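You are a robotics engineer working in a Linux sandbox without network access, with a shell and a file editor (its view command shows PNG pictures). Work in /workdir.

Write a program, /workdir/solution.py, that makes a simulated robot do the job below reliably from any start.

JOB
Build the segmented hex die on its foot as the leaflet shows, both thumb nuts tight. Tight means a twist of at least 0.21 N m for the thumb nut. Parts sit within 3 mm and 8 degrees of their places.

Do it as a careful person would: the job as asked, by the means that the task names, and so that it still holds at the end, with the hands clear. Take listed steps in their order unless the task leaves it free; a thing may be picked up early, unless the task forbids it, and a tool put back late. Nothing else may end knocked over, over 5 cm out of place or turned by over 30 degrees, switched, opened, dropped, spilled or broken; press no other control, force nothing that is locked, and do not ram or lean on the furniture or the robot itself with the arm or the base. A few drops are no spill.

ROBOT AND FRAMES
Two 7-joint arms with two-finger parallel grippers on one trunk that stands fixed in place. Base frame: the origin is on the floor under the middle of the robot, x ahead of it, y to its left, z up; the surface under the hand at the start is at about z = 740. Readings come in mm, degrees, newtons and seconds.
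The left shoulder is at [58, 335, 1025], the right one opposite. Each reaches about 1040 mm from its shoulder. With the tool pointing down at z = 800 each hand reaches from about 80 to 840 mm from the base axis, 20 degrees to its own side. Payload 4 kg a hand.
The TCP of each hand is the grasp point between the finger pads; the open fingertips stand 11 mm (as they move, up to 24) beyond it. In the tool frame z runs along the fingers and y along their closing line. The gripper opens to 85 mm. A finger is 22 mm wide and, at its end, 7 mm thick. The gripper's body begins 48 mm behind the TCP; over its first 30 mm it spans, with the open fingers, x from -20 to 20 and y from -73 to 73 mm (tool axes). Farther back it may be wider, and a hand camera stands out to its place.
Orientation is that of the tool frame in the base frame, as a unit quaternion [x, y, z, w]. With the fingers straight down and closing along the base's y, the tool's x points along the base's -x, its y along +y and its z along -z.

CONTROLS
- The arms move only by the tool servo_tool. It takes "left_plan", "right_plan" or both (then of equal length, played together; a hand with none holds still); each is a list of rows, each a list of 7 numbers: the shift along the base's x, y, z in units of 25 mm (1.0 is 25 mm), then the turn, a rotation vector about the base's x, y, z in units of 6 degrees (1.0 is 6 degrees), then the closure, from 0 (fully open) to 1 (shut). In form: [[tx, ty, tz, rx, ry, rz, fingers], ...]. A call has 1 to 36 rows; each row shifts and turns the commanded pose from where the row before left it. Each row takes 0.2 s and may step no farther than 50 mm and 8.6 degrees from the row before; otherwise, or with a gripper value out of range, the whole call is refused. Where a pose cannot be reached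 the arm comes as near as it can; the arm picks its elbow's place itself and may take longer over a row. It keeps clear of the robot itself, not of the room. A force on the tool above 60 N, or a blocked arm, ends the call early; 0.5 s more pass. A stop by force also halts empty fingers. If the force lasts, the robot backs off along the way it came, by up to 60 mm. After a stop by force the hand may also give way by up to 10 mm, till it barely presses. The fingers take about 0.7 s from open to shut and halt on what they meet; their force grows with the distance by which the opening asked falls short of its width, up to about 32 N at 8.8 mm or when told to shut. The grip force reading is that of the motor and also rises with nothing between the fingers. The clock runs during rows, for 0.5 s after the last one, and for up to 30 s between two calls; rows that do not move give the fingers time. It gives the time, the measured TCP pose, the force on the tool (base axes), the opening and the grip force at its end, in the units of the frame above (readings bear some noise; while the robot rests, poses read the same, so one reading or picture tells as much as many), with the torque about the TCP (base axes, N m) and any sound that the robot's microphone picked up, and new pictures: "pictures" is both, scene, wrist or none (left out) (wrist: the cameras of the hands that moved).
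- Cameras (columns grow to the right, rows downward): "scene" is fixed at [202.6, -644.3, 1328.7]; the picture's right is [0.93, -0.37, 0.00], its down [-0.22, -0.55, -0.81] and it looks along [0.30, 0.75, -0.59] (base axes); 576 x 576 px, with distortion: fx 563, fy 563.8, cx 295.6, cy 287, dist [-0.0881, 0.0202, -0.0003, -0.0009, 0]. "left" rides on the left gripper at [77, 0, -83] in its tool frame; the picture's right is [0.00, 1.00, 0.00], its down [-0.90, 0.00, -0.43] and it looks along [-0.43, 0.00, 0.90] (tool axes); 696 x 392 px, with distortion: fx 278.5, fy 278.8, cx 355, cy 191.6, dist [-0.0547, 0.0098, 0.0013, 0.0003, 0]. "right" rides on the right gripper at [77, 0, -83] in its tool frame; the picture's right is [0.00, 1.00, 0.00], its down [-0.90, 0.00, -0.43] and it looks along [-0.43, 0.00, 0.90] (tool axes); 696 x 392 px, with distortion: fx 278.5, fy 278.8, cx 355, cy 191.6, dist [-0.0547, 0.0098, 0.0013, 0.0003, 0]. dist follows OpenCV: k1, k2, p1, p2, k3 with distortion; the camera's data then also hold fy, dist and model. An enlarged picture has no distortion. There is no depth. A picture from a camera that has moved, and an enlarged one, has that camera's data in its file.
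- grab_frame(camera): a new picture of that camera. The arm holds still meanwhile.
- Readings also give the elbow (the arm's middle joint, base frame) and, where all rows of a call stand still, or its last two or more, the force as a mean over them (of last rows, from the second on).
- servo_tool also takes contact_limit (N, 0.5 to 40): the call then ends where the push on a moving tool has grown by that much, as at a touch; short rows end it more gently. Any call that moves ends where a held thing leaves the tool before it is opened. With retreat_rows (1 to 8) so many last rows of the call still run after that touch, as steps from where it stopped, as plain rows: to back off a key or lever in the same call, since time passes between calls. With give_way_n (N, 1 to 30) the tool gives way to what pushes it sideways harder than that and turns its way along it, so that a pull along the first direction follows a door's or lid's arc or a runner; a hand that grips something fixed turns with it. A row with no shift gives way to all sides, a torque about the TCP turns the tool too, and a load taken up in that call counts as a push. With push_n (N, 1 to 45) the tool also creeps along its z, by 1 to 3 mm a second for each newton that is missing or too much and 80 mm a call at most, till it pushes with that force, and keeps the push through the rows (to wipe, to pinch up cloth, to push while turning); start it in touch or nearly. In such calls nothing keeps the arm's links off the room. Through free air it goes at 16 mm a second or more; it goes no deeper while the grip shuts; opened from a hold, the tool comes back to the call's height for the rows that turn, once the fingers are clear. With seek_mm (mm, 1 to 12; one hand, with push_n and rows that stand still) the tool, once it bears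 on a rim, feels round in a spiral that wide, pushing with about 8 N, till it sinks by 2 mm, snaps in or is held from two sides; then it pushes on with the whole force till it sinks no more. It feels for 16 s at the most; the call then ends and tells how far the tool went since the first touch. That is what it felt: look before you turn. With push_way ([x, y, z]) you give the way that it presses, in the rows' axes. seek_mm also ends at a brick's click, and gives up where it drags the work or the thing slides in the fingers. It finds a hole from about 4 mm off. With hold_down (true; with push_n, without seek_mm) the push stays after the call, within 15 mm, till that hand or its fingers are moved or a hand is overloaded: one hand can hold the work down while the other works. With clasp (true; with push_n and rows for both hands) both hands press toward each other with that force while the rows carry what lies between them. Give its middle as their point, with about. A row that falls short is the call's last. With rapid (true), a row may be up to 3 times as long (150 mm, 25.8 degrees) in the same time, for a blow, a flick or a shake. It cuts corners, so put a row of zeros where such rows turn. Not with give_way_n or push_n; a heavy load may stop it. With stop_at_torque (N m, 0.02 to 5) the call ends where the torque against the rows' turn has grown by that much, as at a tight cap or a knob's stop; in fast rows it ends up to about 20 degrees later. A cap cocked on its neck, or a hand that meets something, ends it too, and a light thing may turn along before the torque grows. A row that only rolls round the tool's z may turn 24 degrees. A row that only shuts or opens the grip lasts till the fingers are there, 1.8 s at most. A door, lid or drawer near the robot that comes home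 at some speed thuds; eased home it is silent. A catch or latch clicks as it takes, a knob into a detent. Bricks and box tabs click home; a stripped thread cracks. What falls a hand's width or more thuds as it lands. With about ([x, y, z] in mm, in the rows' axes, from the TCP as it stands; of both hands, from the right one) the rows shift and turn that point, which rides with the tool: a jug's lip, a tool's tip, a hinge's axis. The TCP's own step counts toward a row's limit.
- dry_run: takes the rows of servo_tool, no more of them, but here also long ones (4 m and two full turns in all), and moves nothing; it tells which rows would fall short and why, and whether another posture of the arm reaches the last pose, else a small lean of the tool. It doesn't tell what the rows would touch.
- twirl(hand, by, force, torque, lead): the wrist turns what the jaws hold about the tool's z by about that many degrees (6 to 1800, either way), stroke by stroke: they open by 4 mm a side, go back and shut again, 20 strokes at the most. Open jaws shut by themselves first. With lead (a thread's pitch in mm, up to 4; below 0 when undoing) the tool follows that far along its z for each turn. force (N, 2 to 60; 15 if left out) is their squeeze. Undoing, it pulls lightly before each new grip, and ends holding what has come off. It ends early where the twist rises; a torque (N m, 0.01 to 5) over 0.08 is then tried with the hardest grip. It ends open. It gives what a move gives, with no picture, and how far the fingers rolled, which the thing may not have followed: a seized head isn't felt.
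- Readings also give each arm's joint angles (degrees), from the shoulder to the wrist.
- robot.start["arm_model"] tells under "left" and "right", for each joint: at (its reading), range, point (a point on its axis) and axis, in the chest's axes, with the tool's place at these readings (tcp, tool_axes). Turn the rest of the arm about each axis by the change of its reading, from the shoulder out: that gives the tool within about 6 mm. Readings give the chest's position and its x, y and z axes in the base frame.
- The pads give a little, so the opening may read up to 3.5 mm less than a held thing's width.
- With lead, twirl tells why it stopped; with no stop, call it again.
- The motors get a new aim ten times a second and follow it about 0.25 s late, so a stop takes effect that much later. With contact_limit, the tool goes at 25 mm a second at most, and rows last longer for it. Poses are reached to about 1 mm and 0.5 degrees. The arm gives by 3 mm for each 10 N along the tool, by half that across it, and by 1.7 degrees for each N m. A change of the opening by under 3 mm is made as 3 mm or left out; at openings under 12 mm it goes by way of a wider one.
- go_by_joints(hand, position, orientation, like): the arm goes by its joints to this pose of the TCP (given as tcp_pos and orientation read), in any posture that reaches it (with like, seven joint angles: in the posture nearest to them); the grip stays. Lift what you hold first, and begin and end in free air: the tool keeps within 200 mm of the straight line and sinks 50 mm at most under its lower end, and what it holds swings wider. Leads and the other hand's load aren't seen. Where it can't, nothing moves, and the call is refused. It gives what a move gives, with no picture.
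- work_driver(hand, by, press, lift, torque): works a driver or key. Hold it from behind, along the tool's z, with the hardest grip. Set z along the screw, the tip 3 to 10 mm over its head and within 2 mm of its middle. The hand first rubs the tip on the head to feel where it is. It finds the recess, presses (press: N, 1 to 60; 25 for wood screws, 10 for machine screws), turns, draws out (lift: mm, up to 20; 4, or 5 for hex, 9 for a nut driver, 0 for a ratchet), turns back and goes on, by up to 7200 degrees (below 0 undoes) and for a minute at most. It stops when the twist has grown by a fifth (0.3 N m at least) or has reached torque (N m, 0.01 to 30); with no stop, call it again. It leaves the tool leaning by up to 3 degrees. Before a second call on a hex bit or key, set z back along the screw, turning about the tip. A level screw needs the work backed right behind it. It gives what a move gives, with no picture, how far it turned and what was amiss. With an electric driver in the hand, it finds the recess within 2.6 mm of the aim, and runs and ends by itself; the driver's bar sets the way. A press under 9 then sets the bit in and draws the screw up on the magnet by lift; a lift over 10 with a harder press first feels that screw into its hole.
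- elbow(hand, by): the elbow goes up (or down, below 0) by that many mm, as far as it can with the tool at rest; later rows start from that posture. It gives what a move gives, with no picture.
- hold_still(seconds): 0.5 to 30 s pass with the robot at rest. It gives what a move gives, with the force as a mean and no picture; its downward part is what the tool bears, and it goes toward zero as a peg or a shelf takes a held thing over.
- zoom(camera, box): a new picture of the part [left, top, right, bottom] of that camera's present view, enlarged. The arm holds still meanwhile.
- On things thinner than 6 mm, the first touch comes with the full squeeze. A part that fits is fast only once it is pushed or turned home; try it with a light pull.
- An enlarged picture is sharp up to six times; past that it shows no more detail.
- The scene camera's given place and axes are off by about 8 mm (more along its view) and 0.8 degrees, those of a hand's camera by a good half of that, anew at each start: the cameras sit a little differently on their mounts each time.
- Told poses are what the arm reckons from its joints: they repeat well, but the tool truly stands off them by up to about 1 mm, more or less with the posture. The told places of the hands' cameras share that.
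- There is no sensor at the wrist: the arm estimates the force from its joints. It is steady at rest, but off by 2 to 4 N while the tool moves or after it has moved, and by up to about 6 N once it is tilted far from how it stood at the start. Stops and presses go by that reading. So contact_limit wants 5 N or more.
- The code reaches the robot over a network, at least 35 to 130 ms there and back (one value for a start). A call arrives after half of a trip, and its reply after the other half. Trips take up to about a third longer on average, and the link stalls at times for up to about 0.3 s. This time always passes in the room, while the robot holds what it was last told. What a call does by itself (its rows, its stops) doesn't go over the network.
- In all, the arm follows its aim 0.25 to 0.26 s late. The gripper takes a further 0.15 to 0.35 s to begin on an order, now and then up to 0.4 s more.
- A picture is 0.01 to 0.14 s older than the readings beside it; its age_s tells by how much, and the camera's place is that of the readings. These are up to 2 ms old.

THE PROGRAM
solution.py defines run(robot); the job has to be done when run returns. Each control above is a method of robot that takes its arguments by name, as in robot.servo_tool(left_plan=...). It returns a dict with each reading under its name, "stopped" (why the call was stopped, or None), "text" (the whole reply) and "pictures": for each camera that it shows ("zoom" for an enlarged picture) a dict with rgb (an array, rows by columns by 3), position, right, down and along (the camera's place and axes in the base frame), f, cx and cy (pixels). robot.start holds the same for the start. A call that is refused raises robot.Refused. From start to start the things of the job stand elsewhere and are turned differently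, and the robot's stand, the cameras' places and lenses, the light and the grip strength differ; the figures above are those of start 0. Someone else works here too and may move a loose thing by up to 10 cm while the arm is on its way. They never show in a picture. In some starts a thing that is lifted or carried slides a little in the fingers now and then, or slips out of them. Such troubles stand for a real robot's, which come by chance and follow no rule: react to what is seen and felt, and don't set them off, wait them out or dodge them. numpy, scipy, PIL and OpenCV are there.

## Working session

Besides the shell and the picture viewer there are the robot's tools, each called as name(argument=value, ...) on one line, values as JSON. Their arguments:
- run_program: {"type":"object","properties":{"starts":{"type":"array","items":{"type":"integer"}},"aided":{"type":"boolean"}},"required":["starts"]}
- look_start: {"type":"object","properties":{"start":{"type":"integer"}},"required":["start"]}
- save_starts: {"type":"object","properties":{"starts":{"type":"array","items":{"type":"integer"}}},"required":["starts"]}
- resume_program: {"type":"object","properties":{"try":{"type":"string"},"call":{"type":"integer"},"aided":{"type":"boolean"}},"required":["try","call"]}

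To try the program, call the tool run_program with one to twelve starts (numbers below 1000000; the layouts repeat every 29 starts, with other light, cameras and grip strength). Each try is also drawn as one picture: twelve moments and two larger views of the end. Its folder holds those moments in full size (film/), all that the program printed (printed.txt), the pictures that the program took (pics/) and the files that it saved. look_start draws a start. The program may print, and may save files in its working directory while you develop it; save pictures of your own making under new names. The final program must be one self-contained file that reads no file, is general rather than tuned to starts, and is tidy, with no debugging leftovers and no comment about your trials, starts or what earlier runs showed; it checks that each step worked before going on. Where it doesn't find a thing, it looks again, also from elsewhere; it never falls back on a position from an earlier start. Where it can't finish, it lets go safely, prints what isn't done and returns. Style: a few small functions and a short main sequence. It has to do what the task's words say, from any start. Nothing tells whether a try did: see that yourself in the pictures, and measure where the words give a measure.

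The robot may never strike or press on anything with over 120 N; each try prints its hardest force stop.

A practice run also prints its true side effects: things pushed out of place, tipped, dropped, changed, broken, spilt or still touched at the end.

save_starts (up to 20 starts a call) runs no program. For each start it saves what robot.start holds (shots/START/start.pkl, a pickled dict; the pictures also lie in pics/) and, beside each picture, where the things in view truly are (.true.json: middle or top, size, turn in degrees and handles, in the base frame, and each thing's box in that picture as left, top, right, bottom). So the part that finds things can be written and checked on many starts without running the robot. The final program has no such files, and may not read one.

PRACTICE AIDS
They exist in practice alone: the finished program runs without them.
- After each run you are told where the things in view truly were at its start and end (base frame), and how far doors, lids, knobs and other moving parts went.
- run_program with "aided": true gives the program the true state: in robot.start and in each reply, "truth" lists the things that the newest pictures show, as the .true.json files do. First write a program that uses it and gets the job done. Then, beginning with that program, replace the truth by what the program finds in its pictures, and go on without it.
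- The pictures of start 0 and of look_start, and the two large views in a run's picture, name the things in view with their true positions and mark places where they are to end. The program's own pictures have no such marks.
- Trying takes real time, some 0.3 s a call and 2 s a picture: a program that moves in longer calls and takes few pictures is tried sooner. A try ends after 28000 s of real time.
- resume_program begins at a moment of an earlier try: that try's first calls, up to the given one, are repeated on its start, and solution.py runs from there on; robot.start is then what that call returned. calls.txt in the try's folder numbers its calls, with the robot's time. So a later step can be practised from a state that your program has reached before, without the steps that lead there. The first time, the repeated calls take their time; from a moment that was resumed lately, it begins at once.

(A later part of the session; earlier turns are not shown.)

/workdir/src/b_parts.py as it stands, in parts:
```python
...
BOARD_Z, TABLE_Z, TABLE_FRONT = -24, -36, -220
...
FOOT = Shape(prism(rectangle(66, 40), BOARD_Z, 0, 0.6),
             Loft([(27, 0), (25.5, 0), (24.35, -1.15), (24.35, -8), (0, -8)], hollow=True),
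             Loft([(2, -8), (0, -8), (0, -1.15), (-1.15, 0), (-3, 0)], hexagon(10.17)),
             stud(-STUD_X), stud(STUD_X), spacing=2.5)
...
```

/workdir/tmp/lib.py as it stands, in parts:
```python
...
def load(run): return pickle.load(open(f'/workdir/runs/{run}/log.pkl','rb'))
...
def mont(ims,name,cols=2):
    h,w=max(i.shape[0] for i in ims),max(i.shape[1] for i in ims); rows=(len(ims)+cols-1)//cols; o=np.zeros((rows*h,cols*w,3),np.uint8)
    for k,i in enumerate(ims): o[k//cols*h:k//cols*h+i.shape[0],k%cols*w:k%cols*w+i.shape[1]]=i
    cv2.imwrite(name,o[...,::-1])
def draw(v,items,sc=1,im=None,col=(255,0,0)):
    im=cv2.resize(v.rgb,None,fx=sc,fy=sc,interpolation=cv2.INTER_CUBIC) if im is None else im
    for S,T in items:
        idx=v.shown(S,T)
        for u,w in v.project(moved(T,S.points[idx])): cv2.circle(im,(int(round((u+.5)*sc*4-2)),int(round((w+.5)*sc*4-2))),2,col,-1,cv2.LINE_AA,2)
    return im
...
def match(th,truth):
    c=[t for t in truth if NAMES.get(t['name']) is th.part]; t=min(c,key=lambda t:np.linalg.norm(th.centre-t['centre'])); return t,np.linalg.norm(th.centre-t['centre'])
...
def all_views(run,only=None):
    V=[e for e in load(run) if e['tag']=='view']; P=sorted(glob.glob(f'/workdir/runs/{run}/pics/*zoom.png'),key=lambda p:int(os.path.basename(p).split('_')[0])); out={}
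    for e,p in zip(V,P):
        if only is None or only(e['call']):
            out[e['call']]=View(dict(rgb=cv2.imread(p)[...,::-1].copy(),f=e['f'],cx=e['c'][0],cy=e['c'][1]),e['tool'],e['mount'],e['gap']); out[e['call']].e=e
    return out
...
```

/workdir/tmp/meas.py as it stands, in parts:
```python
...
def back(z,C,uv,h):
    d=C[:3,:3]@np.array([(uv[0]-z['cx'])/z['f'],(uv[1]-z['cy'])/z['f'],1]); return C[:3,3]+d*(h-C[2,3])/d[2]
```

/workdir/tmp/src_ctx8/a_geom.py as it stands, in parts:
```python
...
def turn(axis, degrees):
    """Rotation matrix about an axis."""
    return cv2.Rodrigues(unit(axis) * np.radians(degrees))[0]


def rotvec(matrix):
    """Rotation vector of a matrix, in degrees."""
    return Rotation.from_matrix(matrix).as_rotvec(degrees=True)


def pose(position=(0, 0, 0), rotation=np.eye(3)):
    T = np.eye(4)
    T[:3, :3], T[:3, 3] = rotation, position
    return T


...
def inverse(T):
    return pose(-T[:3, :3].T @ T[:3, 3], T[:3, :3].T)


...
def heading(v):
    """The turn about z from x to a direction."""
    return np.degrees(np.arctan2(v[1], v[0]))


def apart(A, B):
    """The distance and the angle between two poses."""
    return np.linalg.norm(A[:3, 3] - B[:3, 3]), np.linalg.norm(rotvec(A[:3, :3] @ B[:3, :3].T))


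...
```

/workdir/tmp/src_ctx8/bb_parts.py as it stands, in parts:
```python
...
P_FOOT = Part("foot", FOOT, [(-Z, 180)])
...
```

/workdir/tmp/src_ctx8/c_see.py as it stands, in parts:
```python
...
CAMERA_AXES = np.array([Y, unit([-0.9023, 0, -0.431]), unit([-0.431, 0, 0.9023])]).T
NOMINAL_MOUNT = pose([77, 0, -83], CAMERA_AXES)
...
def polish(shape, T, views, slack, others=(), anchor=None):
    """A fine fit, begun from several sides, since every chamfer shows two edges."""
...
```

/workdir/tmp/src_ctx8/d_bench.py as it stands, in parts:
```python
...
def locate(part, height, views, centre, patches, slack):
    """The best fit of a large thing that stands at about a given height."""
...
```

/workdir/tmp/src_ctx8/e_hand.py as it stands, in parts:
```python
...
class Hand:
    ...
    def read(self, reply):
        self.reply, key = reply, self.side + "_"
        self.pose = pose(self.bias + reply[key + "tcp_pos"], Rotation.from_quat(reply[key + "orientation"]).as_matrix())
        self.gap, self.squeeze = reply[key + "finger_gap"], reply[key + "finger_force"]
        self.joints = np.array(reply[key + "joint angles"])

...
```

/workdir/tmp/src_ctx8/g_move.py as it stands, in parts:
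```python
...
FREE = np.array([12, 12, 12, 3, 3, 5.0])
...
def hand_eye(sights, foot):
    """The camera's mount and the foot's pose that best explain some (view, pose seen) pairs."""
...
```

```bash
cd /workdir && head -42 runs/027_start65/notes.txt | cut -c1-330; head -24 runs/027_start65/trace.txt | cut -c1-200
cat > tmp/t25.py <<'E'
exec(open('/workdir/tmp/lib.py').read())
import re
for d in sorted(glob.glob('runs/02[457]_start*')):
    run=d[5:]; L=[e for e in load(run) if e['tag']=='state']
    if not L: continue
    st=L[0]; s=run
    for m,b,*_ in st['hands']: D=inverse(NOMINAL_MOUNT)@m; s+=' | %s %s'%(np.round(m[:3,3]-NOMINAL_MOUNT[:3,3],1),np.round(rotvec(D[:3,:3]),2))
    V=[e for e in load(run) if e['tag']=='view']
    t=open(d+'/notes.txt').read(); fs=[float(x) for x in re.findall(r'foot seen \(\S+ (\S+)\)',t)][:6]
    print(s,np.round(b,1),np.round(st['foot'][:3,3],1),round(heading(st['foot'][:3,0]),2),np.round(np.mean(fs),2) if fs else '')
E
python tmp/t25.py
```

```text
[46] leaflet 0.90 [728.11 -70.52 874.5 ]
[73] survey ((ate 0.60 [542 160 765]) (ing 0.62 [328 123 765]) (her 0.71 [467 118 757]) (nut 0.69 [466 226 760]) (bar 0.61 [348 -74 784]) (nut 0.57 [397 275 754]) (ent 0.62 [353  22 770]) (ent 0.61 [597 -45 758]) (ent 0.57 [315  53 758]) (bar 0.44 [ 653 -191  752]) (ent 0.53 [ 596 -172  761]) (ent 0.53 [ 463 -150  772]) (nut 0.4
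[73] == step 0 advance clock 172.60 real 292 cpu 39
[77] close segment 0.65 [596.54 -45.15 758.18] [ 0. -0. -1.] (right 0.40 () False)
[80] last look (92.72 0.77) [-0.02 -0.04  0.09]
[83] gripped 13.70 13.60 [-0.28 -0.33 -0.67] 0.00 30.90
[85] load 0.81 [ 3.52  0.16 -0.86] [-1.12 -0.49 -0.54] (95.63 82.97 82.98 83.27)
[87] load 0.76 [-0.38 -0.01  0.71] [-0.14  0.17  0.33] (87.62 -3.15 -3.22 -3.84)
[87] foot [ 0.56 -0.54  0.02] 0.06 (652.80 0.76)
[91] lowered segment [-0.45  0.63  8.76] tips 25.43
[94] dropped in 0.00
[102] foot seen (341.00 0.36)
[102] SITS NOT 0 segment 0.09 [ 1.07  0.27 32.62] 12.44
[102] SITS NOT 1 segment 0.17 [2.79 1.8  0.19] 5.45
[102] SITS NOT 2 segment 0.20 [2.85 1.09 0.38] 7.20
[102] SITS NOT 3 segment 0.19 [1.65 4.5  3.78] 7.22
[102] SITS NOT 4 segment 0.14 [-3.51 -1.18 -1.6 ] 3.60
[102] SITS NOT 5 segment 0.16 [ 2.06 -2.36  2.26] 3.84
[102] TROUBLE the segment does not sit in its place
[102] == step 0 recover clock 242.70 real 384 cpu 41
[106] foot seen (366.35 0.36)
[106] SITS NOT 0 segment 0.10 [ 0.49 -0.1   5.64] 2.92
[106] SITS NOT 1 segment 0.18 [2.76 1.54 0.77] 5.54
[106] SITS NOT 2 segment 0.18 [2.5  0.3  0.36] 9.38
[106] SITS NOT 3 segment 0.19 [1.79 4.42 3.79] 7.41
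[106] SITS NOT 4 segment 0.16 [-2.76 -0.95 -1.4 ] 6.28
[106] SITS NOT 5 segment 0.16 [ 2.04 -2.2   2.08] 3.01
[110] around [454.21 -39.96 761.18] ((bar 0.76 [350 -72 784] 0) (ent 0.62 [ 463 -148  772] 0) (ent 0.57 [449 -54 790] 34) (ent 0.58 [353  21 770] 0) (her 0.71 [467 118 757] 0) (ent 0.57 [315  53 758] 0))
[110] == step 0 advance clock 257.70 real 426 cpu 56
[114] close segment 0.69 [448.9  -54.18 788.93] [-0.29 -0.49 -0.82] (right 1.29 () False)
[118] last look (76.51 0.73) [ 2.85 -1.76  0.26]
[121] gripped 14.10 13.60 [-0.19  0.75 -0.45] 34.74 31.10
[123] load 0.72 [ 5.83  0.57 -0.36] [-3.3   0.85 -0.04] (92.10 81.22 81.24 81.26)
[125] load 0.78 [ 0.    0.05 -0.08] [-0.09  0.03 -0.36] (100.99 55.83 55.78 55.81)
[125] foot [ 0.94 -0.5   0.08] 0.02 (649.01 0.74)
[129] lowered segment [-0.65  0.81  6.4 ] tips 23.53
[132] dropped in 0.00
[138] foot seen (263.13 0.33)
[138] sits 0 segment 0.73 [ 2.34 -0.31  1.8 ] 5.36
[138] SITS NOT 1 segment 0.19 [2.79 1.69 0.43] 5.11
[138] SITS NOT 2 segment 0.18 [ 2.93  1.11 -0.43] 6.34
[138] SITS NOT 3 segment 0.22 [0.92 0.17 2.41] 2.07
2 go_by_joints l rows1 d[0 0 0] c0.00 {'position': [506.49911487798, 417.45230181363803, 1048.238902323055]} -> [506.1, 418.5, 1048.2] F[1.6, 0.4, 0.1] gap85.3 j[-37  25 -40  80  16  80 147] 
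3 go_by_joints l rows1 d[0 0 0] c0.00 {'position': [380.0, 600.0, 1080.0]} -> [379.9, 600.5, 1079.8] F[1.9, 2.0, -1.2] gap85.3 j[-68  19 -39  82  12  83 149] 
4 go_by_joints r rows1 d[0 0 0] c0.00 {'position': [461.1775996158727, -128.4050408942744, 992.0593915340485]} -> [461.0, -128.2, 991.9] F[0.5, -1.0, 0.0] gap85.3 j[  5  25 -32  88  14  70 120] 
6 go_by_joints r rows1 d[0 0 0] c0.00 {'position': [461.1775996158727, 51.59495910572559, 992.0593915340485]} -> [460.6, 51.8, 991.5] F[0.3, -0.9, 0.5] gap85.3 j[ 32  38 -23  66  14  79 107] 
8 go_by_joints r rows1 d[0 0 0] c0.00 {'position': [461.1775996158727, 51.59495910572559, 992.0593915340485]} -> [461.2, 51.5, 992.2] F[0.0, -1.0, 0.2] gap85.3 j[ 32  38 -22  66  13  79 -72] 
10 go_by_joints r rows1 d[0 0 0] c0.00 {'position': [461.1775996158727, -128.4050408942744, 992.0593915340485]} -> [461.4, -128.9, 992.7] F[-0.2, 0.6, -0.7] gap85.3 j[  7  24 -28  89  12  70 -58] 
12 go_by_joints r rows1 d[0 0 0] c0.00 {'position': [461.1775996158727, -38.40504089427441, 887.0593915340485]} -> [460.6, -38.6, 886.9] F[0.0, -0.3, 0.4] gap85.3 j[  21   37  -24   89   17   58 -130]
14 go_by_joints r rows1 d[0 0 0] c0.00 {'position': [461.1775996158727, -38.40504089427441, 887.0593915340485]} -> [461.3, -38.6, 887.1] F[0.7, 0.1, -0.3] gap85.3 j[ 21  37 -24  90  17  58 -10] 
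16 go_by_joints r rows1 d[0 0 0] c0.00 {'position': [461.1775996158727, -38.40504089427441, 887.0593915340485]} -> [461.0, -38.4, 887.0] F[0.8, 0.7, 0.6] gap85.3 j[ 20  37 -26  90  18  58 109] 
18 servo_tool r rows1 d[0. 0. 0.] c1.00 {} -> [460.9, -38.3, 887.0] F[0.9, 0.5, 0.6] gap0.0 j[ 20  37 -26  90  18  58 109] 
19 servo_tool r rows3 d[ -6.96  -1.56 -56.09] c1.00 {} -> [454.1, -40.2, 830.6] F[0.9, 0.2, 0.2] gap0.0 j[ 21  41 -24  94  21  49 106] 
20 servo_tool r rows25 d[  0.   0. -50.] c1.00 {'contact_limit': 6} -> [454.4, -39.3, 800.1] F[-0.4, -1.4, 1.9] gap0.0 j[ 22  44 -23  96  22  45 105] stopped in row 19 (right hand): the force on the t
21 servo_tool r rows5 d[  0.     0.   105.87] c1.00 {} -> [453.9, -40.3, 906.2] F[1.7, 0.1, -1.1] gap0.0 j[ 19  35 -28  90  18  60 109] 
22 go_by_joints r rows1 d[0 0 0] c0.00 {'position': [523.1405087036236, -352.9688582038327, 995.8642058587812]} -> [522.8, -353.3, 996.0] F[0.3, -1.0, -0.6] gap0.0 j[-25  27 -34  86  15  71 130] 
23 go_by_joints r rows1 d[0 0 0] c0.00 {'position': [380.0, -600.0, 1080.0]} -> [379.8, -600.0, 1080.3] F[-0.6, -0.3, -0.5] gap0.0 j[-68  19 -38  82  12  84 149] 
24 go_by_joints l rows1 d[0 0 0] c0.00 {'position': [517.3931630063616, 354.7350039128096, 1038.6237781138352]} -> [517.0, 354.1, 1038.3] F[0.6, -0.5, 0.0] gap85.3 j[-26  25 -34  81  13  78 131] 
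25 go_by_joints l rows1 d[0 0 0] c0.00 {'position': [454.21296952206274, 50.035162737896066, 996.1832192447006]} -> [454.2, 50.0, 996.0] F[0.5, 0.9, 0.5] gap85.3 j[ 18  29 -28  81  14  73 112] 
27 go_by_joints l rows1 d[0 0 0] c0.00 {'position': [454.21296952206274, -129.96483726210394, 996.1832192447006]} -> [454.1, -130.3, 995.9] F[2.2, -0.3, 0.7] gap85.3 j[ 42  46 -20  50  14  87 103] 
29 go_by_joints l rows1 d[0 0 0] c0.00 {'position': [454.21296952206274, -129.96483726210394, 996.1832192447006]} -> [454.4, -130.2, 996.8] F[0.0, 0.1, 1.1] gap85.3 j[ 43  45 -16  50  11  86 -75] 
31 go_by_joints l rows1 d[0 0 0] c0.00 {'position': [454.21296952206274, 50.035162737896066, 996.1832192447006]} -> [454.4, 50.5, 996.6] F[-0.5, 0.3, -0.5] gap85.3 j[ 17  29 -29  81  14  74 -67] 
33 go_by_joints l rows1 d[0 0 0] c0.00 {'position': [454.21296952206274, -39.964837262103934, 891.1832192447006]} -> [454.3, -39.7, 891.3] F[1.2, 2.1, 1.4] gap85.3 j[  32   41  -20   79   15   63 -134
35 go_by_joints l rows1 d[0 0 0] c0.00 {'position': [454.21296952206274, -39.964837262103934, 891.1832192447006]} -> [454.1, -40.0, 891.2] F[1.1, -0.2, -0.2] gap85.3 j[ 31  41 -22  79  16  63 -15] 
37 go_by_joints l rows1 d[0 0 0] c0.00 {'position': [454.21296952206274, -39.964837262103934, 891.1832192447006]} -> [454.5, -39.6, 891.1] F[0.3, 0.8, -1.0] gap85.3 j[ 30  41 -23  79  17  63 104] 
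39 servo_tool l rows1 d[0. 0. 0.] c1.00 {} -> [454.5, -39.8, 891.1] F[0.3, 0.9, -1.1] gap0.0 j[ 30  41 -23  79  17  63 104] 
024_start14 | [ 1.3  0.  -7.1] [-0.39 -0.45  0.09] | [-5.2 -0.   9.6] [ 0.06 -0.31 -0.18] [0.1 0.2 0.5] [405.3  60.  776.2] -90.02 
024_start33 | [-2.1 -2.5 10.8] [-0.47 -0.24 -0.48] | [-2.   6.  -0.1] [-0.14  0.    0.3 ] [-0.9 -1.1 -0.4] [454.1  59.1 775.6] -90.08 
024_start43 | [-0.1  3.2  6.6] [-0.33  0.28 -0.11] | [1.8 4.  3.5] [0.14 0.23 0.03] [-0.  0.  0.] [405.1  59.9 775.8] -89.95 
024_start44 | [-1.7 -5.  -3.8] [ 0.06 -0.26 -0.2 ] | [-1.1 -2.5  1.3] [-0.27 -0.15 -0.18] [-0.1  0.4  0. ] [ 404.7 -139.9  776.1] -89.93 
024_start45 | [-0.1 -0.2 -0.6] [ 0.   -0.12  0.01] | [-6.8  7.   4.7] [-0.2  -0.09 -0.36] [-0.  -0.1  0. ] [405.1 -39.8 775.9] -89.98 
024_start59 | [-2.   3.9  2.3] [0.12 0.21 0.42] | [ 4.6 11.6  0.4] [-0.63  0.08  0.05] [ 1.1  1.5 -0.2] [404.9 -39.  775.9] -89.81 
024_start61 | [ 0.   4.  -2.2] [-0.21  0.51 -0.27] | [-0.4  1.5  1.2] [-0.27  0.2  -0.76] [0.3 0.4 0.3] [405.4 -39.1 776. ] -89.92 
024_start63 | [-5.   3.9  6.3] [-0.24  0.15  0.18] | [-2.1 -2.1 -0.4] [-0.06  0.33  0.23] [1.  0.1 0.6] [554.9 -89.4 776. ] -89.9 
024_start67 | [-7.7 -1.8  1.9] [0.51 0.05 0.06] | [-2.5 -2.7  8. ] [ 0.07 -0.36 -0.18] [ 0.9  0.5 -0.2] [405.1 -39.2 775.8] -89.92 
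024_start72 | [ 6.7  0.2 -6.2] [ 0.23  0.49 -0.4 ] | [-0.8 -2.4 -5.4] [-0.13  0.21 -0.52] [0.9 0.1 0.7] [405.4  60.6 776.4] -90.01 
025_start101 | [0.9 2.1 6.3] [-0.36 -0.14  0.67] | [0.5 0.2 0. ] [-0.25  0.01  0.63] [-0.4 -0.3  0. ] [404.8  59.7 776. ] -90.09 0.6
025_start72 | [ 6.6  0.2 -6.1] [ 0.21  0.51 -0.46] | [-0.8 -2.3 -5.3] [-0.12  0.17 -0.49] [1.  0.2 0.7] [405.5  60.5 776.4] -89.94 0.64
025_start73 | [-1.4 -1.1 -4.2] [-0.37 -0.23  0.14] | [-1.6  4.2 -3.1] [ 0.27  0.15 -0.4 ] [-1.2 -1.   0.2] [ 404.3 -140.7  776.2] -90.09 0.61
025_start74 | [-0.2 -1.1 -1.8] [-0.6  -0.05 -0.05] | [-2.6 -0.9  3.8] [ 0.45  0.28 -0.09] [ 0.   1.1 -0.9] [405.3 -39.8 775.9] -89.98 0.63
025_start88 | [ 0.3  1.1 -1.5] [ 0.04 -0.56 -0.39] | [ 5.7  3.3 -0.5] [ 0.42  0.05 -0.03] [-0.1 -0.3 -0.3] [405.3 -40.5 776.2] -90.12 0.64
025_start90 | [-1.4  3.   0.9] [ 0.18 -0.33  0.56] | [ 0.4  0.8 -8. ] [ 0.26 -0.65  0.1 ] [-0.3 -0.7  0. ] [404.9 -40.4 775.8] -90.08 0.61
025_start96 | [-0.5  0.7 -2.6] [-0.62 -0.04  0.62] | [ 0.6 -0.9  5. ] [-0.1   0.39 -0.43] [ 0.3  0.3 -0.5] [404.5 -39.7 775.3] -89.98 0.64
025_start97 | [3.1 4.9 2.5] [-0.53  0.26  0.13] | [ 5.3  4.5 -9.7] [-0.26  0.57 -0.03] [ 0.4 -0.6  0.2] [455.  -90.5 776. ] -90.07 0.6
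027_start58 | [-10.9   1.4  10.2] [-0.24  0.18 -0.5 ] | [ 0.1  0.6 -7. ] [ 0.25 -0.01  0.57] [-0.4  0.1  0.2] [504.9  60.4 776.5] -89.94 0.58
027_start60 | [0.4 4.7 1.2] [-0.19 -0.1  -0.12] | [-1.  -2.5  0.8] [ 0.19 -0.15 -0.  ] [-0.5 -0.9 -0.7] [504.6   9.3 775.3] -90.08 0.62
027_start62 | [ 5.   2.3 -3.2] [-0.01 -0.18 -0.29] | [ 2.5 -1.  -3.5] [-0.37  0.09 -0.08] [ 1.5 -0.1  0.5] [455.3  60.1 775.9] -90.07 0.61
027_start64 | [-2.4 -3.  -9.6] [0.44 0.14 0.26] | [0.2 1.  4. ] [ 0.34 -0.09 -0.21] [1.1 0.1 0.5] [455.1  60.7 776.4] -90.01 0.63
027_start65 | [ 9.7 -2.4 -9.5] [ 0.08 -0.1   0.29] | [-0.   4.9  6.1] [0.36 0.02 0.12] [-0.9 -0.3  0.2] [454.2 -40.  776.2] -89.84 0.39
027_start66 | [ 4.7  3.4 -1.9] [-0.1   0.52  0.19] | [-0.3  5.1 -0.4] [-0.42 -0.02  0.14] [-0.5 -0.5  0.2] [454.5 -89.8 775.9] -89.93 0.63
027_start68 | [ 3.   3.2 -2. ] [ 0.08  0.2  -0.25] | [-4.1  5.2  4.8] [-0.28  0.08 -0.37] [1.  0.6 0.9] [456. -89. 777.] -89.82 0.62
027_start69 | [ 3.   0.1 -7.5] [-0.13 -0.07 -0.08] | [ 6.3  1.  -1.6] [ 0.02 -0.25  0.01] [-0.9  0.  -0.7] [555.1  60.3 775.8] -89.87 0.65
027_start70 | [-0.6 -0.2 -2.7] [0.1  0.09 0.42] | [-9.5 -1.4  4.9] [-0.1   0.35 -0.54] [-0.3  0.6  0.3] [455.2 -39.  776.4] -89.91 0.61
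027_start71 | [1.1 2.7 4.2] [ 0.09 -0.18  0.5 ] | [1.1 1.9 1.7] [ 0.44 -0.06 -0.1 ] [ 0.4 -0.1 -0.4] [455.5 -40.3 775.8] -90.09 0.6
027_start75 | [ 4.3  0.1 -1.5] [0.4  0.28 0.17] | [-9.1 -2.2  5.6] [ 0.17 -0.38  0.15] [ 1.2 -0.1  0.6] [ 506.  -139.7  776.2] -90.01 0.66
027_start76 | [2.8 0.1 8.4] [0.5  0.07 0.18] | [-1.2  2.2 10.6] [-0.08  0.24  0.24] [-0.5 -0.1  0.2] [504.6  60.5 776. ] -89.97 0.64
```

```bash
cd /workdir && cat > tmp/t26.py <<'E'
exec(open('/workdir/tmp/lib.py').read())
run=sys.argv[1]; V=all_views(run,lambda c:c<40); st=[e for e in load(run) if e['tag']=='state'][0]
print([(c,v.e['side'],np.round(v.tool[:3,3])) for c,v in V.items()])
vs=[v for c,v in V.items() if v.e['side']=='right'][1:8]
foot=pose(vs[-1].e['point']-15*Z,turn(Z,-90)); print(foot[:3,3],vs[0].e['point'])
sights=[]; ims=[]
for view in vs:
    rough = locate(P_FOOT, foot[2, 3] + BOARD_Z, [view], foot[:3, 3], (1, 1), [10, 10, 10, 2, 2, 5]).pose
    rough = min((rough, rough @ pose(rotation=turn(Z, 180))), key=lambda T: apart(T, foot)[1])
    seen, (ev, share) = polish(FOOT, rough, [view], FREE); print(np.round(seen[:3,3],1),rotvec(seen[:3,:3]@turn(Z,90)),round(ev),round(share,2))
    if share>0.45: sights.append((view,seen))
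    ims.append(cv2.resize(draw(view,[(FOOT,seen)]),None,fx=.7,fy=.7))
mount,f=hand_eye(sights,foot); print(mount[:3,3]-NOMINAL_MOUNT[:3,3],rotvec((inverse(NOMINAL_MOUNT)@mount)[:3,:3]),f[:3,3])
for view,seen in sights:
    T=view.tool@mount@view.back@seen; print(T[:3,3]-f[:3,3],rotvec(T[:3,:3]@f[:3,:3].T))
mont(ims,'tmp/a.png',3)
E
python tmp/t26.py 027_start65; sed -n 1,60p src/c_see.py
```

```text
[(1, 'right', array([ 436., -147., 1080.])), (5, 'right', array([ 461., -129.,  992.])), (7, 'right', array([461.,  51., 992.])), (9, 'right', array([456.,  53., 992.])), (11, 'right', array([ 458., -127.,  992.])), (13, 'right', array([460., -36., 887.])), (15, 'right', array([458., -41., 887.])), (17, 'right', array([464., -40., 887.])), (26, 'left', array([454.,  50., 996.])), (28, 'left', array([ 454., -130.,  996.])), (30, 'left', array([ 455., -130.,  997.])), (32, 'left', array([454.,  50., 996.])), (34, 'left', array([454., -40., 891.])), (36, 'left', array([454., -40., 891.])), (38, 'left', array([455., -40., 891.]))]
[461.18 -38.41 772.06] [461.18 -38.41 787.06]
[462.2 -40.4 766.5] [-0.04 -0.06  0.52] 874 0.69
[463.5 -40.4 766.3] [-0.09 -0.19  0.49] 893 0.7
[443.2 -38.4 767.2] [ 0.25 -0.13  0.47] 691 0.6
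[442.7 -38.7 767. ] [-0.06 -0.01  0.44] 826 0.67
[450.1 -30.9 766.8] [0.28 0.06 0.44] 782 0.67
[448.9 -48.9 767.1] [-0.24 -0.14  0.52] 765 0.65
[465.3 -41.1 767. ] [-0.1  -0.04  0.41] 899 0.72
[  9.67  -2.4  -15.37] [ 0.08 -0.1   0.29] [454.21 -39.96 782.05]
[-1.92  0.67 -0.13] [ 0.02 -0.01  0.06]
[-1.52  0.57 -0.54] [-0.03 -0.13  0.02]
[-1.15  0.66  0.5 ] [ 0.19 -0.18  0.01]
[-0.73  0.32  0.14] [-0.12 -0.07 -0.02]
[ 0.22 -0.21 -0.  ] [ 0.2   0.09 -0.03]
[ 0.51 -0.41  0.26] [-0.22 -0.22  0.05]
[ 0.78 -0.25  0.22] [-0.04  0.01 -0.05]


# ---------------------------------------------------------------- seeing

CAMERA_AXES = np.array([Y, unit([-0.9023, 0, -0.431]), unit([-0.431, 0, 0.9023])]).T
NOMINAL_MOUNT = pose([77, 0, -83], CAMERA_AXES)
DIRECTIONS, BORDER = 12, 60


class View:
    """An undistorted picture with the pose of the tool that took it."""

    def __init__(self, picture, tool, mount, gap):
        self.rgb, self.tool, self.mount, self.gap = picture["rgb"], tool, mount, gap
        self.focal, self.centre = picture["f"], np.array([picture["cx"], picture["cy"]])
        self.size, self.camera = np.array(self.rgb.shape[1::-1]), tool @ mount
        self.eye, self.back = self.camera[:3, 3], inverse(self.camera)
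        self.image = cv2.GaussianBlur(np.log(self.rgb.astype(np.float32) + 22), (0, 0), 0.8)
        steps = np.linalg.norm(self.image[::3, 2::3][:, :200] - self.image[::3, :-2:3][:, :200], axis=2) / 2
        self.faint = max(0.012, 2.5 * float(np.median(steps)))
        self.maps = self.shrink = None

    def from_tool(self):
        """The same picture, with the tool's frame in place of the base frame."""
        view = copy.copy(self)
        view.tool, view.camera, view.eye, view.back = pose(), self.mount, self.mount[:3, 3], inverse(self.mount)
        return view

    def project(self, points):
        seen = moved(self.back, points)
        return seen[..., :2] / np.maximum(seen[..., 2:], 1) * self.focal + self.centre

    def covers(self, pixels, margin=3):
        return ((pixels > margin) & (pixels < self.size - margin)).all(-1)

    def scale(self, point):
        """Pixels to the millimetre at a point."""
        return self.focal / max(moved(self.back, point)[2], 1)

    def map_edges(self, point):
        """Maps, for each direction, how much an edge near each cell stands out; cells are 0.7 mm at the point."""
        if self.maps is not None:
            return
        self.shrink = min(1, 1.4 / self.scale(point))
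        image = cv2.resize(self.image, None, fx=self.shrink, fy=self.shrink, interpolation=cv2.INTER_AREA)
        dx, dy = cv2.Sobel(image, -1, 1, 0, scale=1 / 8), cv2.Sobel(image, -1, 0, 1, scale=1 / 8)
        slopes = [np.linalg.norm(dx * float(np.cos(a)) + dy * float(np.sin(a)), axis=2)
                  for a in np.arange(DIRECTIONS) * np.pi / DIRECTIONS]
        free = np.ones(image.shape[:2], np.float32)
        for box in finger_boxes(self.gap):
            corners = self.project(moved(self.tool, list(itertools.product(*box.T)))) * self.shrink
            cv2.fillConvexPoly(free, cv2.convexHull(corners.astype(np.int32)), 0)
        free, maps = cv2.erode(free, np.ones((7, 7))), []
        for across, along in zip(slopes, np.roll(slopes, DIRECTIONS // 2, 0)):
            strength = np.maximum(across - 1.5 * along - 0.012, 0)
            near = cv2.GaussianBlur(cv2.dilate(strength / (strength + 0.03), np.ones((3, 3))), (0, 0), 1)
            salience = (near - 0.12 - 0.7 * cv2.blur(near, (25, 25))) * free
            maps.append(np.pad(np.rint(salience * 127).astype(np.int8), BORDER))
        self.maps = np.array(maps)
```

```bash
cd /workdir && cat > tmp/t27.py <<'E'
import os; os.environ['OMP_NUM_THREADS']=os.environ['OPENBLAS_NUM_THREADS']='1'
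exec(open('/workdir/tmp/lib.py').read())
cv2.setNumThreads(1)
import multiprocessing as mp
def job(run):
    V=all_views(run,lambda c:c<50); out={}
    for side in ('right','left'):
        vs=[v for c,v in V.items() if v.e['side']==side and c>3 and np.allclose(v.mount,NOMINAL_MOUNT)][:7]
        foot=pose(vs[-1].e['point']-15*Z,turn(Z,-90)); sights=[]
        for view in vs:
            rough = locate(P_FOOT, foot[2, 3] + BOARD_Z, [view], foot[:3, 3], (1, 1), [10, 10, 10, 2, 2, 5]).pose
            if rough is None: continue
            rough = min((rough, rough @ pose(rotation=turn(Z, 180))), key=lambda T: apart(T, foot)[1])
            seen, (ev, share) = polish(FOOT, rough, [view], FREE)
            sights.append((view.tool,view.back,seen,share))
        out[run,side]=(foot,sights)
    return out
if __name__=='__main__':
    R={}
    with mp.Pool(2) as P:
        for o in P.map(job,[d[5:] for d in sorted(glob.glob('runs/02[457]_start*'))],1): R.update(o)
    pickle.dump(R,open('tmp/sights.pkl','wb'))
E
time python tmp/t27.py
cat > tmp/t28.py <<'E'
exec(open('/workdir/tmp/lib.py').read())
R=pickle.load(open('tmp/sights.pkl','rb'))
class V: pass
_ls=least_squares; info=[]
def least_squares(*a,**k):
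    r=_ls(*a,**k); info.append((r.status,r.nfev,round(r.cost,1))); return r
for (run,side),(foot,ss) in R.items():
    sights=[]
    for tool,back,seen,share in ss:
        v=V(); v.tool,v.back=tool,back
        if share>0.45: sights.append((v,seen))
    info.clear(); mount,f=hand_eye(sights,foot)
    e=np.array([(v.tool@mount@v.back@s)[:3,3]-f[:3,3] for v,s in sights])
    print(run,side[0],len(sights),'minshare %.2f'%min(s[3] for s in ss),np.round(mount[:3,3]-NOMINAL_MOUNT[:3,3],1),np.round(f[:2,3],1),'maxerr %.2f'%np.linalg.norm(e[:,:2],axis=1).max(),info)
E
python tmp/t28.py
```

```text
024_start14 r 7 minshare 0.59 [1.3 0.  1.2] [405.3  60. ] maxerr 0.52 [(3, 21, np.float64(13.2))]
024_start14 l 7 minshare 0.63 [-5.2 -0.   3.3] [405.2  59.8] maxerr 0.37 [(2, 14, np.float64(6.5))]
024_start33 r 7 minshare 0.70 [-2.1 -2.5  4.5] [454.1  59.1] maxerr 0.42 [(3, 23, np.float64(12.2))]
024_start33 l 7 minshare 0.64 [-2.   6.   2.8] [455.1  60.2] maxerr 0.39 [(2, 12, np.float64(6.4))]
024_start43 r 7 minshare 0.64 [-0.1  3.2  0.3] [405.1  59.9] maxerr 0.45 [(2, 15, np.float64(5.4))]
024_start43 l 7 minshare 0.58 [ 1.8  4.  -0.3] [405.1  59.9] maxerr 0.54 [(2, 17, np.float64(7.3))]
024_start44 r 7 minshare 0.60 [-1.7 -5.   1.7] [ 404.7 -139.9] maxerr 0.25 [(2, 23, np.float64(7.2))]
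024_start44 l 7 minshare 0.62 [-1.1 -2.5 -0.6] [ 404.8 -140.2] maxerr 0.36 [(2, 16, np.float64(8.6))]
024_start45 r 7 minshare 0.62 [-0.1 -0.2 -0.1] [405.1 -39.8] maxerr 0.53 [(2, 12, np.float64(10.2))]
024_start45 l 7 minshare 0.67 [-6.8  7.   8.2] [405.1 -39.8] maxerr 0.60 [(2, 21, np.float64(8.2))]
024_start59 r 7 minshare 0.58 [-2.   3.9  2.1] [404.9 -39. ] maxerr 0.28 [(3, 22, np.float64(9.5))]
024_start59 l 7 minshare 0.63 [ 4.6 11.6 -2. ] [403.8 -40.5] maxerr 0.33 [(2, 17, np.float64(10.8))]
024_start61 r 7 minshare 0.62 [0.  4.  0.4] [405.4 -39.1] maxerr 0.41 [(2, 15, np.float64(12.2))]
024_start61 l 7 minshare 0.57 [-0.4  1.5 -0.6] [405.1 -39.5] maxerr 0.51 [(2, 10, np.float64(10.3))]
024_start63 r 7 minshare 0.67 [-5.   3.9  4.7] [554.9 -89.4] maxerr 0.30 [(2, 22, np.float64(5.3))]
024_start63 l 5 minshare 0.56 [-2.1 -2.1  2.2] [553.9 -89.6] maxerr 0.39 [(2, 13, np.float64(5.7))]
024_start67 r 7 minshare 0.68 [-7.7 -1.8 11.8] [405.1 -39.2] maxerr 1.09 [(2, 18, np.float64(14.5))]
024_start67 l 7 minshare 0.68 [-2.5 -2.7  1.8] [404.2 -39.7] maxerr 0.68 [(2, 15, np.float64(8.8))]
024_start72 r 7 minshare 0.66 [ 6.7  0.2 -2.5] [405.4  60.6] maxerr 0.45 [(2, 19, np.float64(11.0))]
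024_start72 l 7 minshare 0.68 [-0.8 -2.4  2. ] [404.5  60.5] maxerr 0.31 [(2, 18, np.float64(7.1))]
025_start101 r 7 minshare 0.69 [0.9 2.1 1.2] [404.8  59.7] maxerr 0.40 [(2, 19, np.float64(6.8))]
025_start101 l 7 minshare 0.65 [0.5 0.2 1. ] [405.3  60. ] maxerr 0.43 [(2, 10, np.float64(9.0))]
025_start72 r 7 minshare 0.65 [ 6.6  0.2 -0.8] [405.5  60.5] maxerr 0.48 [(3, 26, np.float64(10.4))]
025_start72 l 7 minshare 0.68 [-0.8 -2.3  1.4] [404.5  60.4] maxerr 0.36 [(3, 22, np.float64(6.4))]
025_start73 r 7 minshare 0.66 [-1.4 -1.1  1.1] [ 404.3 -140.7] maxerr 0.52 [(3, 20, np.float64(5.5))]
025_start73 l 7 minshare 0.58 [-1.6  4.2  2.4] [ 405.5 -139.6] maxerr 0.30 [(2, 14, np.float64(6.8))]
025_start74 r 7 minshare 0.63 [-0.2 -1.1  2. ] [405.3 -39.8] maxerr 0.59 [(2, 13, np.float64(9.2))]
025_start74 l 7 minshare 0.66 [-2.6 -0.9  4.3] [405.2 -40.9] maxerr 0.50 [(2, 12, np.float64(10.4))]
025_start88 r 7 minshare 0.65 [0.3 1.1 0.4] [405.3 -40.5] maxerr 0.37 [(2, 12, np.float64(7.9))]
025_start88 l 7 minshare 0.68 [ 5.7  3.3 -1.4] [405.4 -40.2] maxerr 0.50 [(2, 14, np.float64(12.5))]
025_start90 r 7 minshare 0.61 [-1.4  3.   1.2] [404.9 -40.4] maxerr 0.45 [(3, 20, np.float64(9.0))]
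025_start90 l 7 minshare 0.65 [ 0.4  0.8 -1. ] [405.3 -39.7] maxerr 0.43 [(2, 15, np.float64(7.0))]
025_start96 r 7 minshare 0.67 [-0.5  0.7  0.9] [404.5 -39.7] maxerr 0.68 [(2, 15, np.float64(8.9))]
025_start96 l 7 minshare 0.59 [ 0.6 -0.9 -0.8] [404.2 -40. ] maxerr 0.39 [(2, 20, np.float64(8.0))]
025_start97 r 7 minshare 0.64 [3.1 4.9 0.4] [455.  -90.5] maxerr 0.50 [(2, 16, np.float64(9.7))]
025_start97 l 7 minshare 0.52 [ 5.3  4.5 -5. ] [454.6 -89.9] maxerr 1.02 [(2, 16, np.float64(17.6))]
027_start58 r 7 minshare 0.65 [-10.9   1.4   5.4] [504.9  60.4] maxerr 0.31 [(2, 24, np.float64(7.9))]
027_start58 l 7 minshare 0.53 [0.1 0.6 1.3] [505.2  60.3] maxerr 0.54 [(4, 22, np.float64(15.5))]
027_start60 r 7 minshare 0.67 [0.4 4.7 0.4] [504.6   9.3] maxerr 0.50 [(2, 17, np.float64(7.9))]
027_start60 l 7 minshare 0.63 [-1.  -2.5  2. ] [505.1  10.1] maxerr 0.65 [(2, 10, np.float64(7.9))]
027_start62 r 7 minshare 0.66 [ 5.   2.3 -3.3] [455.3  60.1] maxerr 0.41 [(2, 16, np.float64(12.4))]
027_start62 l 7 minshare 0.54 [ 2.5 -1.  -2.6] [453.8  60.2] maxerr 0.48 [(2, 16, np.float64(8.5))]
027_start64 r 7 minshare 0.64 [-2.4 -3.   3.4] [455.1  60.7] maxerr 0.91 [(2, 11, np.float64(15.1))]
027_start64 l 7 minshare 0.64 [0.2 1.  0.7] [454.   60.6] maxerr 0.52 [(2, 13, np.float64(11.0))]
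027_start65 r 7 minshare 0.60 [  9.7  -2.4 -15.4] [454.2 -40. ] maxerr 2.03 [(2, 17, np.float64(38.8))]
027_start65 l 7 minshare 0.64 [-0.   4.9 -0.5] [455.1 -39.7] maxerr 0.35 [(2, 15, np.float64(6.9))]
027_start66 r 7 minshare 0.64 [ 4.7  3.4 -4.1] [454.5 -89.8] maxerr 0.43 [(2, 16, np.float64(9.5))]
027_start66 l 7 minshare 0.62 [-0.3  5.1 -0.5] [455.  -89.3] maxerr 0.62 [(2, 16, np.float64(10.4))]
027_start68 r 7 minshare 0.65 [3.  3.2 0.6] [456. -89.] maxerr 0.56 [(2, 20, np.float64(22.8))]
027_start68 l 7 minshare 0.67 [-4.1  5.2  5.8] [455.  -89.6] maxerr 0.79 [(4, 22, np.float64(9.7))]
027_start69 r 5 minshare 0.69 [ 3.   0.1 -1.9] [555.1  60.3] maxerr 0.55 [(2, 13, np.float64(6.1))]
027_start69 l 7 minshare 0.64 [ 6.3  1.  -4.6] [556.   60.3] maxerr 0.27 [(4, 23, np.float64(11.2))]
027_start70 r 7 minshare 0.58 [-0.6 -0.2 -0.1] [455.2 -39. ] maxerr 0.40 [(2, 17, np.float64(15.9))]
027_start70 l 7 minshare 0.57 [-9.5 -1.4 11.9] [455.5 -39.6] maxerr 1.22 [(2, 14, np.float64(24.4))]
027_start71 r 7 minshare 0.62 [1.1 2.7 0.3] [455.5 -40.3] maxerr 0.43 [(2, 16, np.float64(10.5))]
027_start71 l 7 minshare 0.67 [ 1.1  1.9 -0.9] [455.1 -40.2] maxerr 0.52 [(3, 19, np.float64(8.3))]
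027_start75 r 7 minshare 0.64 [ 4.3  0.1 -3.7] [ 506.  -139.7] maxerr 0.49 [(2, 19, np.float64(16.4))]
027_start75 l 5 minshare 0.68 [-9.1 -2.2  9. ] [ 504.8 -139.6] maxerr 0.54 [(2, 18, np.float64(9.3))]
027_start76 r 7 minshare 0.69 [ 2.8  0.1 -0.7] [504.6  60.5] maxerr 0.51 [(3, 22, np.float64(8.5))]
027_start76 l 7 minshare 0.61 [-1.2  2.2  0.5] [505.1  60.5] maxerr 0.33 [(2, 22, np.float64(6.1))]
real	1m53.129s
user	3m41.601s
sys	0m0.533s
```

```bash
cd /workdir && cat runs/027_start65/pics/*5_zoom.json | head -c 600; echo; cat > tmp/t29.py <<'E'
exec(open('/workdir/tmp/lib.py').read())
import re
for d in sorted(glob.glob('runs/02[457]_start*')):
    run=d[5:]; V=[e for e in load(run) if e['tag']=='view']; P=sorted(glob.glob(d+'/pics/*zoom.json'),key=lambda p:int(os.path.basename(p).split('_')[0]))
    tr={}
    for l in open(d+'/trace.txt'):
        m=re.match(r'(\d+) \w+ ([lr]) .* -> (\[[^\]]*\]) F',l)
        if m: tr[int(m[1])]=(m[2],np.array(eval(m[3])))
    s=run
    for side in 'rl':
        A=[];b=[]
        for e,p in zip(V,P):
            if e['side'][0]!=side or tr.get(e['call']-1,'x')[0]!=side: continue
            j=json.load(open(p)); axes=np.array([j['right'],j['down'],j['along']]).T; R=Rotation.from_matrix(axes@CAMERA_AXES.T).as_matrix()
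            A.append(np.c_[R,np.eye(3)]); b.append(np.array(j['position'])-tr[e['call']-1][1]-R@NOMINAL_MOUNT[:3,3])
        A=np.concatenate(A); b=np.concatenate(b); x=np.linalg.lstsq(np.r_[A,0.03*np.eye(6)],np.r_[b,np.zeros(6)],rcond=None)[0]
        s+=' | tool %s base %s rms %.2f'%(np.round(x[:3],1),np.round(x[3:],1),np.std(A@x-b))
    print(s)
E
python tmp/t29.py
```

```text
{"position": [381.3, 22.7, 1079.7], "right": [-0.3454, 0.9385, 0.0022], "down": [0.8464, 0.3105, 0.4327], "along": [0.4054, 0.1512, -0.9015], "f": 603.2, "cx": 545.0, "cy": 384.2, "age_s": 0.043}{"position": [467.5, 35.5, 975.0], "right": [0.9844, -0.176, -0.0019], "down": [-0.1582, -0.8892, 0.4291], "along": [-0.0773, -0.4221, -0.9033], "f": 438.4, "cx": 347.3, "cy": 216.4, "age_s": 0.048}{"position": [324.5, 9.6, 1200.1], "right": [0.0003, 1.0, 0.0007], "down": [0.9034, -0.0006, 0.4287], "along": [0.4287, 0.0004, -0.9034], "f": 743.7, "cx": 159.4, "cy": 155.6, "age_s": 0.028}{"position": [58
024_start14 | tool [-0.   0.  -0.6] base [ 1.5 -0.4 -0.9] rms 0.18 | tool [-0.1  0.   0.1] base [ 0.7 -0.3  0.7] rms 0.17
024_start33 | tool [-0.1  0.1 -0.1] base [-0.8  0.6 -0.3] rms 0.17 | tool [-0.1  0.1  0. ] base [-0.4  0.3  0.5] rms 0.16
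024_start43 | tool [-0.1 -0.1  2.6] base [-0.3 -1.2  2.4] rms 0.17 | tool [-0.  -0.1  0.1] base [-0.2 -0.5  0.6] rms 0.16
024_start44 | tool [-0.1 -0.   0. ] base [ 0.6  0.6 -0.1] rms 0.17 | tool [-0.1 -0.  -1. ] base [ 0.2  0.2 -0.5] rms 0.15
024_start45 | tool [-0.1  0.1 -0.3] base [-0.6 -1.2 -0.5] rms 0.16 | tool [-0.1  0.1  0.1] base [-0.2 -0.5  0.7] rms 0.18
024_start59 | tool [-0.1 -0.1  0. ] base [-0.8 -0.8 -0.1] rms 0.18 | tool [-0.1 -0.  -0.1] base [-0.4 -0.3  0.3] rms 0.19
024_start61 | tool [-0.1 -0.1  1.7] base [-0.5  1.   1.5] rms 0.16 | tool [-0.  -0.   0.2] base [-0.2  0.5  0.7] rms 0.17
024_start63 | tool [-0.1 -0.1 -0. ] base [-0.   1.4 -0.2] rms 0.17 | tool [-0.  -0.1 -0.1] base [0.  0.6 0.5] rms 0.19
024_start67 | tool [ 1.1 -0.1  0.7] base [1.  0.9 0. ] rms 0.16 | tool [-0.1 -0.1  1.8] base [0.4 0.4 2.3] rms 0.18
024_start72 | tool [-0.   0.   0.3] base [0.4 1.2 0. ] rms 0.18 | tool [-0.1  0.   0. ] base [0.2 0.6 0.6] rms 0.18
025_start101 | tool [-0.1  0.  -0.6] base [-0.4 -1.3 -0.8] rms 0.15 | tool [-0.1  0.1 -0. ] base [-0.1 -0.6  0.6] rms 0.17
025_start72 | tool [-0.   0.   1.9] base [0.4 1.2 1.6] rms 0.19 | tool [-0.1  0.   0.1] base [0.2 0.6 0.7] rms 0.16
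025_start73 | tool [-0.1  0.1 -0. ] base [-0.7 -0.6 -0.2] rms 0.17 | tool [-0.1  0.1 -0.2] base [-0.3 -0.3  0.3] rms 0.18
025_start74 | tool [-0.  -0.   2.1] base [ 0.1 -1.2  1.9] rms 0.19 | tool [-0.1 -0.  -0.3] base [ 0.1 -0.4  0.3] rms 0.19
025_start88 | tool [-0.1 -0.1 -0.1] base [ 0.9 -0.5 -0.1] rms 0.18 | tool [-0.1  0.  -0.1] base [ 0.4 -0.3  0.2] rms 0.20
025_start90 | tool [-0.1 -0.1  0.1] base [ 0.8 -0.8 -0.1] rms 0.17 | tool [-0.1 -0.1 -0.1] base [ 0.4 -0.4  0.4] rms 0.17
025_start96 | tool [-0.  0.  0.] base [-0.6  1.  -0.2] rms 0.18 | tool [-0.1 -0.1 -0.7] base [-0.1  0.5 -0.1] rms 0.22
025_start97 | tool [-0.1 -0.1  0.1] base [-0.7  1.3 -0.2] rms 0.18 | tool [-1.3 -0.1  2.9] base [-0.4  0.5  0.9] rms 0.19
027_start58 | tool [-0.   0.   0.2] base [ 1.2  0.3 -0.1] rms 0.18 | tool [-0.1  0.  -0.2] base [0.5 0.2 0.4] rms 0.19
027_start60 | tool [-0.1  0.  -2.2] base [-0.3  1.2 -2.5] rms 0.15 | tool [-0.1  0.   0.1] base [-0.2  0.6  0.5] rms 0.17
027_start62 | tool [-0.1 -0.1  0.2] base [ 1.4 -0.6 -0. ] rms 0.18 | tool [-0.1 -0.1  0. ] base [ 0.7 -0.3  0.7] rms 0.18
027_start64 | tool [1.2 0.  2.6] base [-0.3 -1.1  1.8] rms 0.16 | tool [-0.  -0.  -0.3] base [-0.1 -0.4  0.3] rms 0.19
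027_start65 | tool [-3.4 -0.1  7.2] base [-0.8 -0.8 -0.1] rms 0.18 | tool [-0.  -0.  -0.3] base [-0.4 -0.4  0.1] rms 0.20
027_start66 | tool [-0.   0.1 -0.1] base [ 0.6  0.6 -0.2] rms 0.17 | tool [-0.1  0.1  0. ] base [0.2 0.3 0.4] rms 0.21
027_start68 | tool [-0.  0. -0.] base [ 0.3  1.4 -0.3] rms 0.15 | tool [-0.   0.1 -0.6] base [0.1 0.7 0. ] rms 0.16
027_start69 | tool [-0.1 -0.   1.3] base [0.3 1.2 1.1] rms 0.16 | tool [-0.1  0.   2.9] base [0.1 0.6 3.4] rms 0.17
027_start70 | tool [-0.  -0.   0.1] base [-0.5 -1.  -0.2] rms 0.20 | tool [ 1.1 -0.   0.8] base [-0.  -0.4  0.7] rms 0.20
027_start71 | tool [-0.1  0.  -0. ] base [ 1.   1.1 -0.2] rms 0.16 | tool [-0.1  0.1 -0.2] base [0.5 0.5 0.4] rms 0.15
027_start75 | tool [-0.1 -0.2  0.1] base [ 1.  -0.4 -0.2] rms 0.18 | tool [ 0.6 -0.2  0.1] base [ 0.4 -0.1  0.3] rms 0.19
027_start76 | tool [-0.  0. -0.] base [-0.3 -1.1 -0.2] rms 0.17 | tool [-0.1 -0.   2.5] base [-0.2 -0.4  3. ] rms 0.18
```

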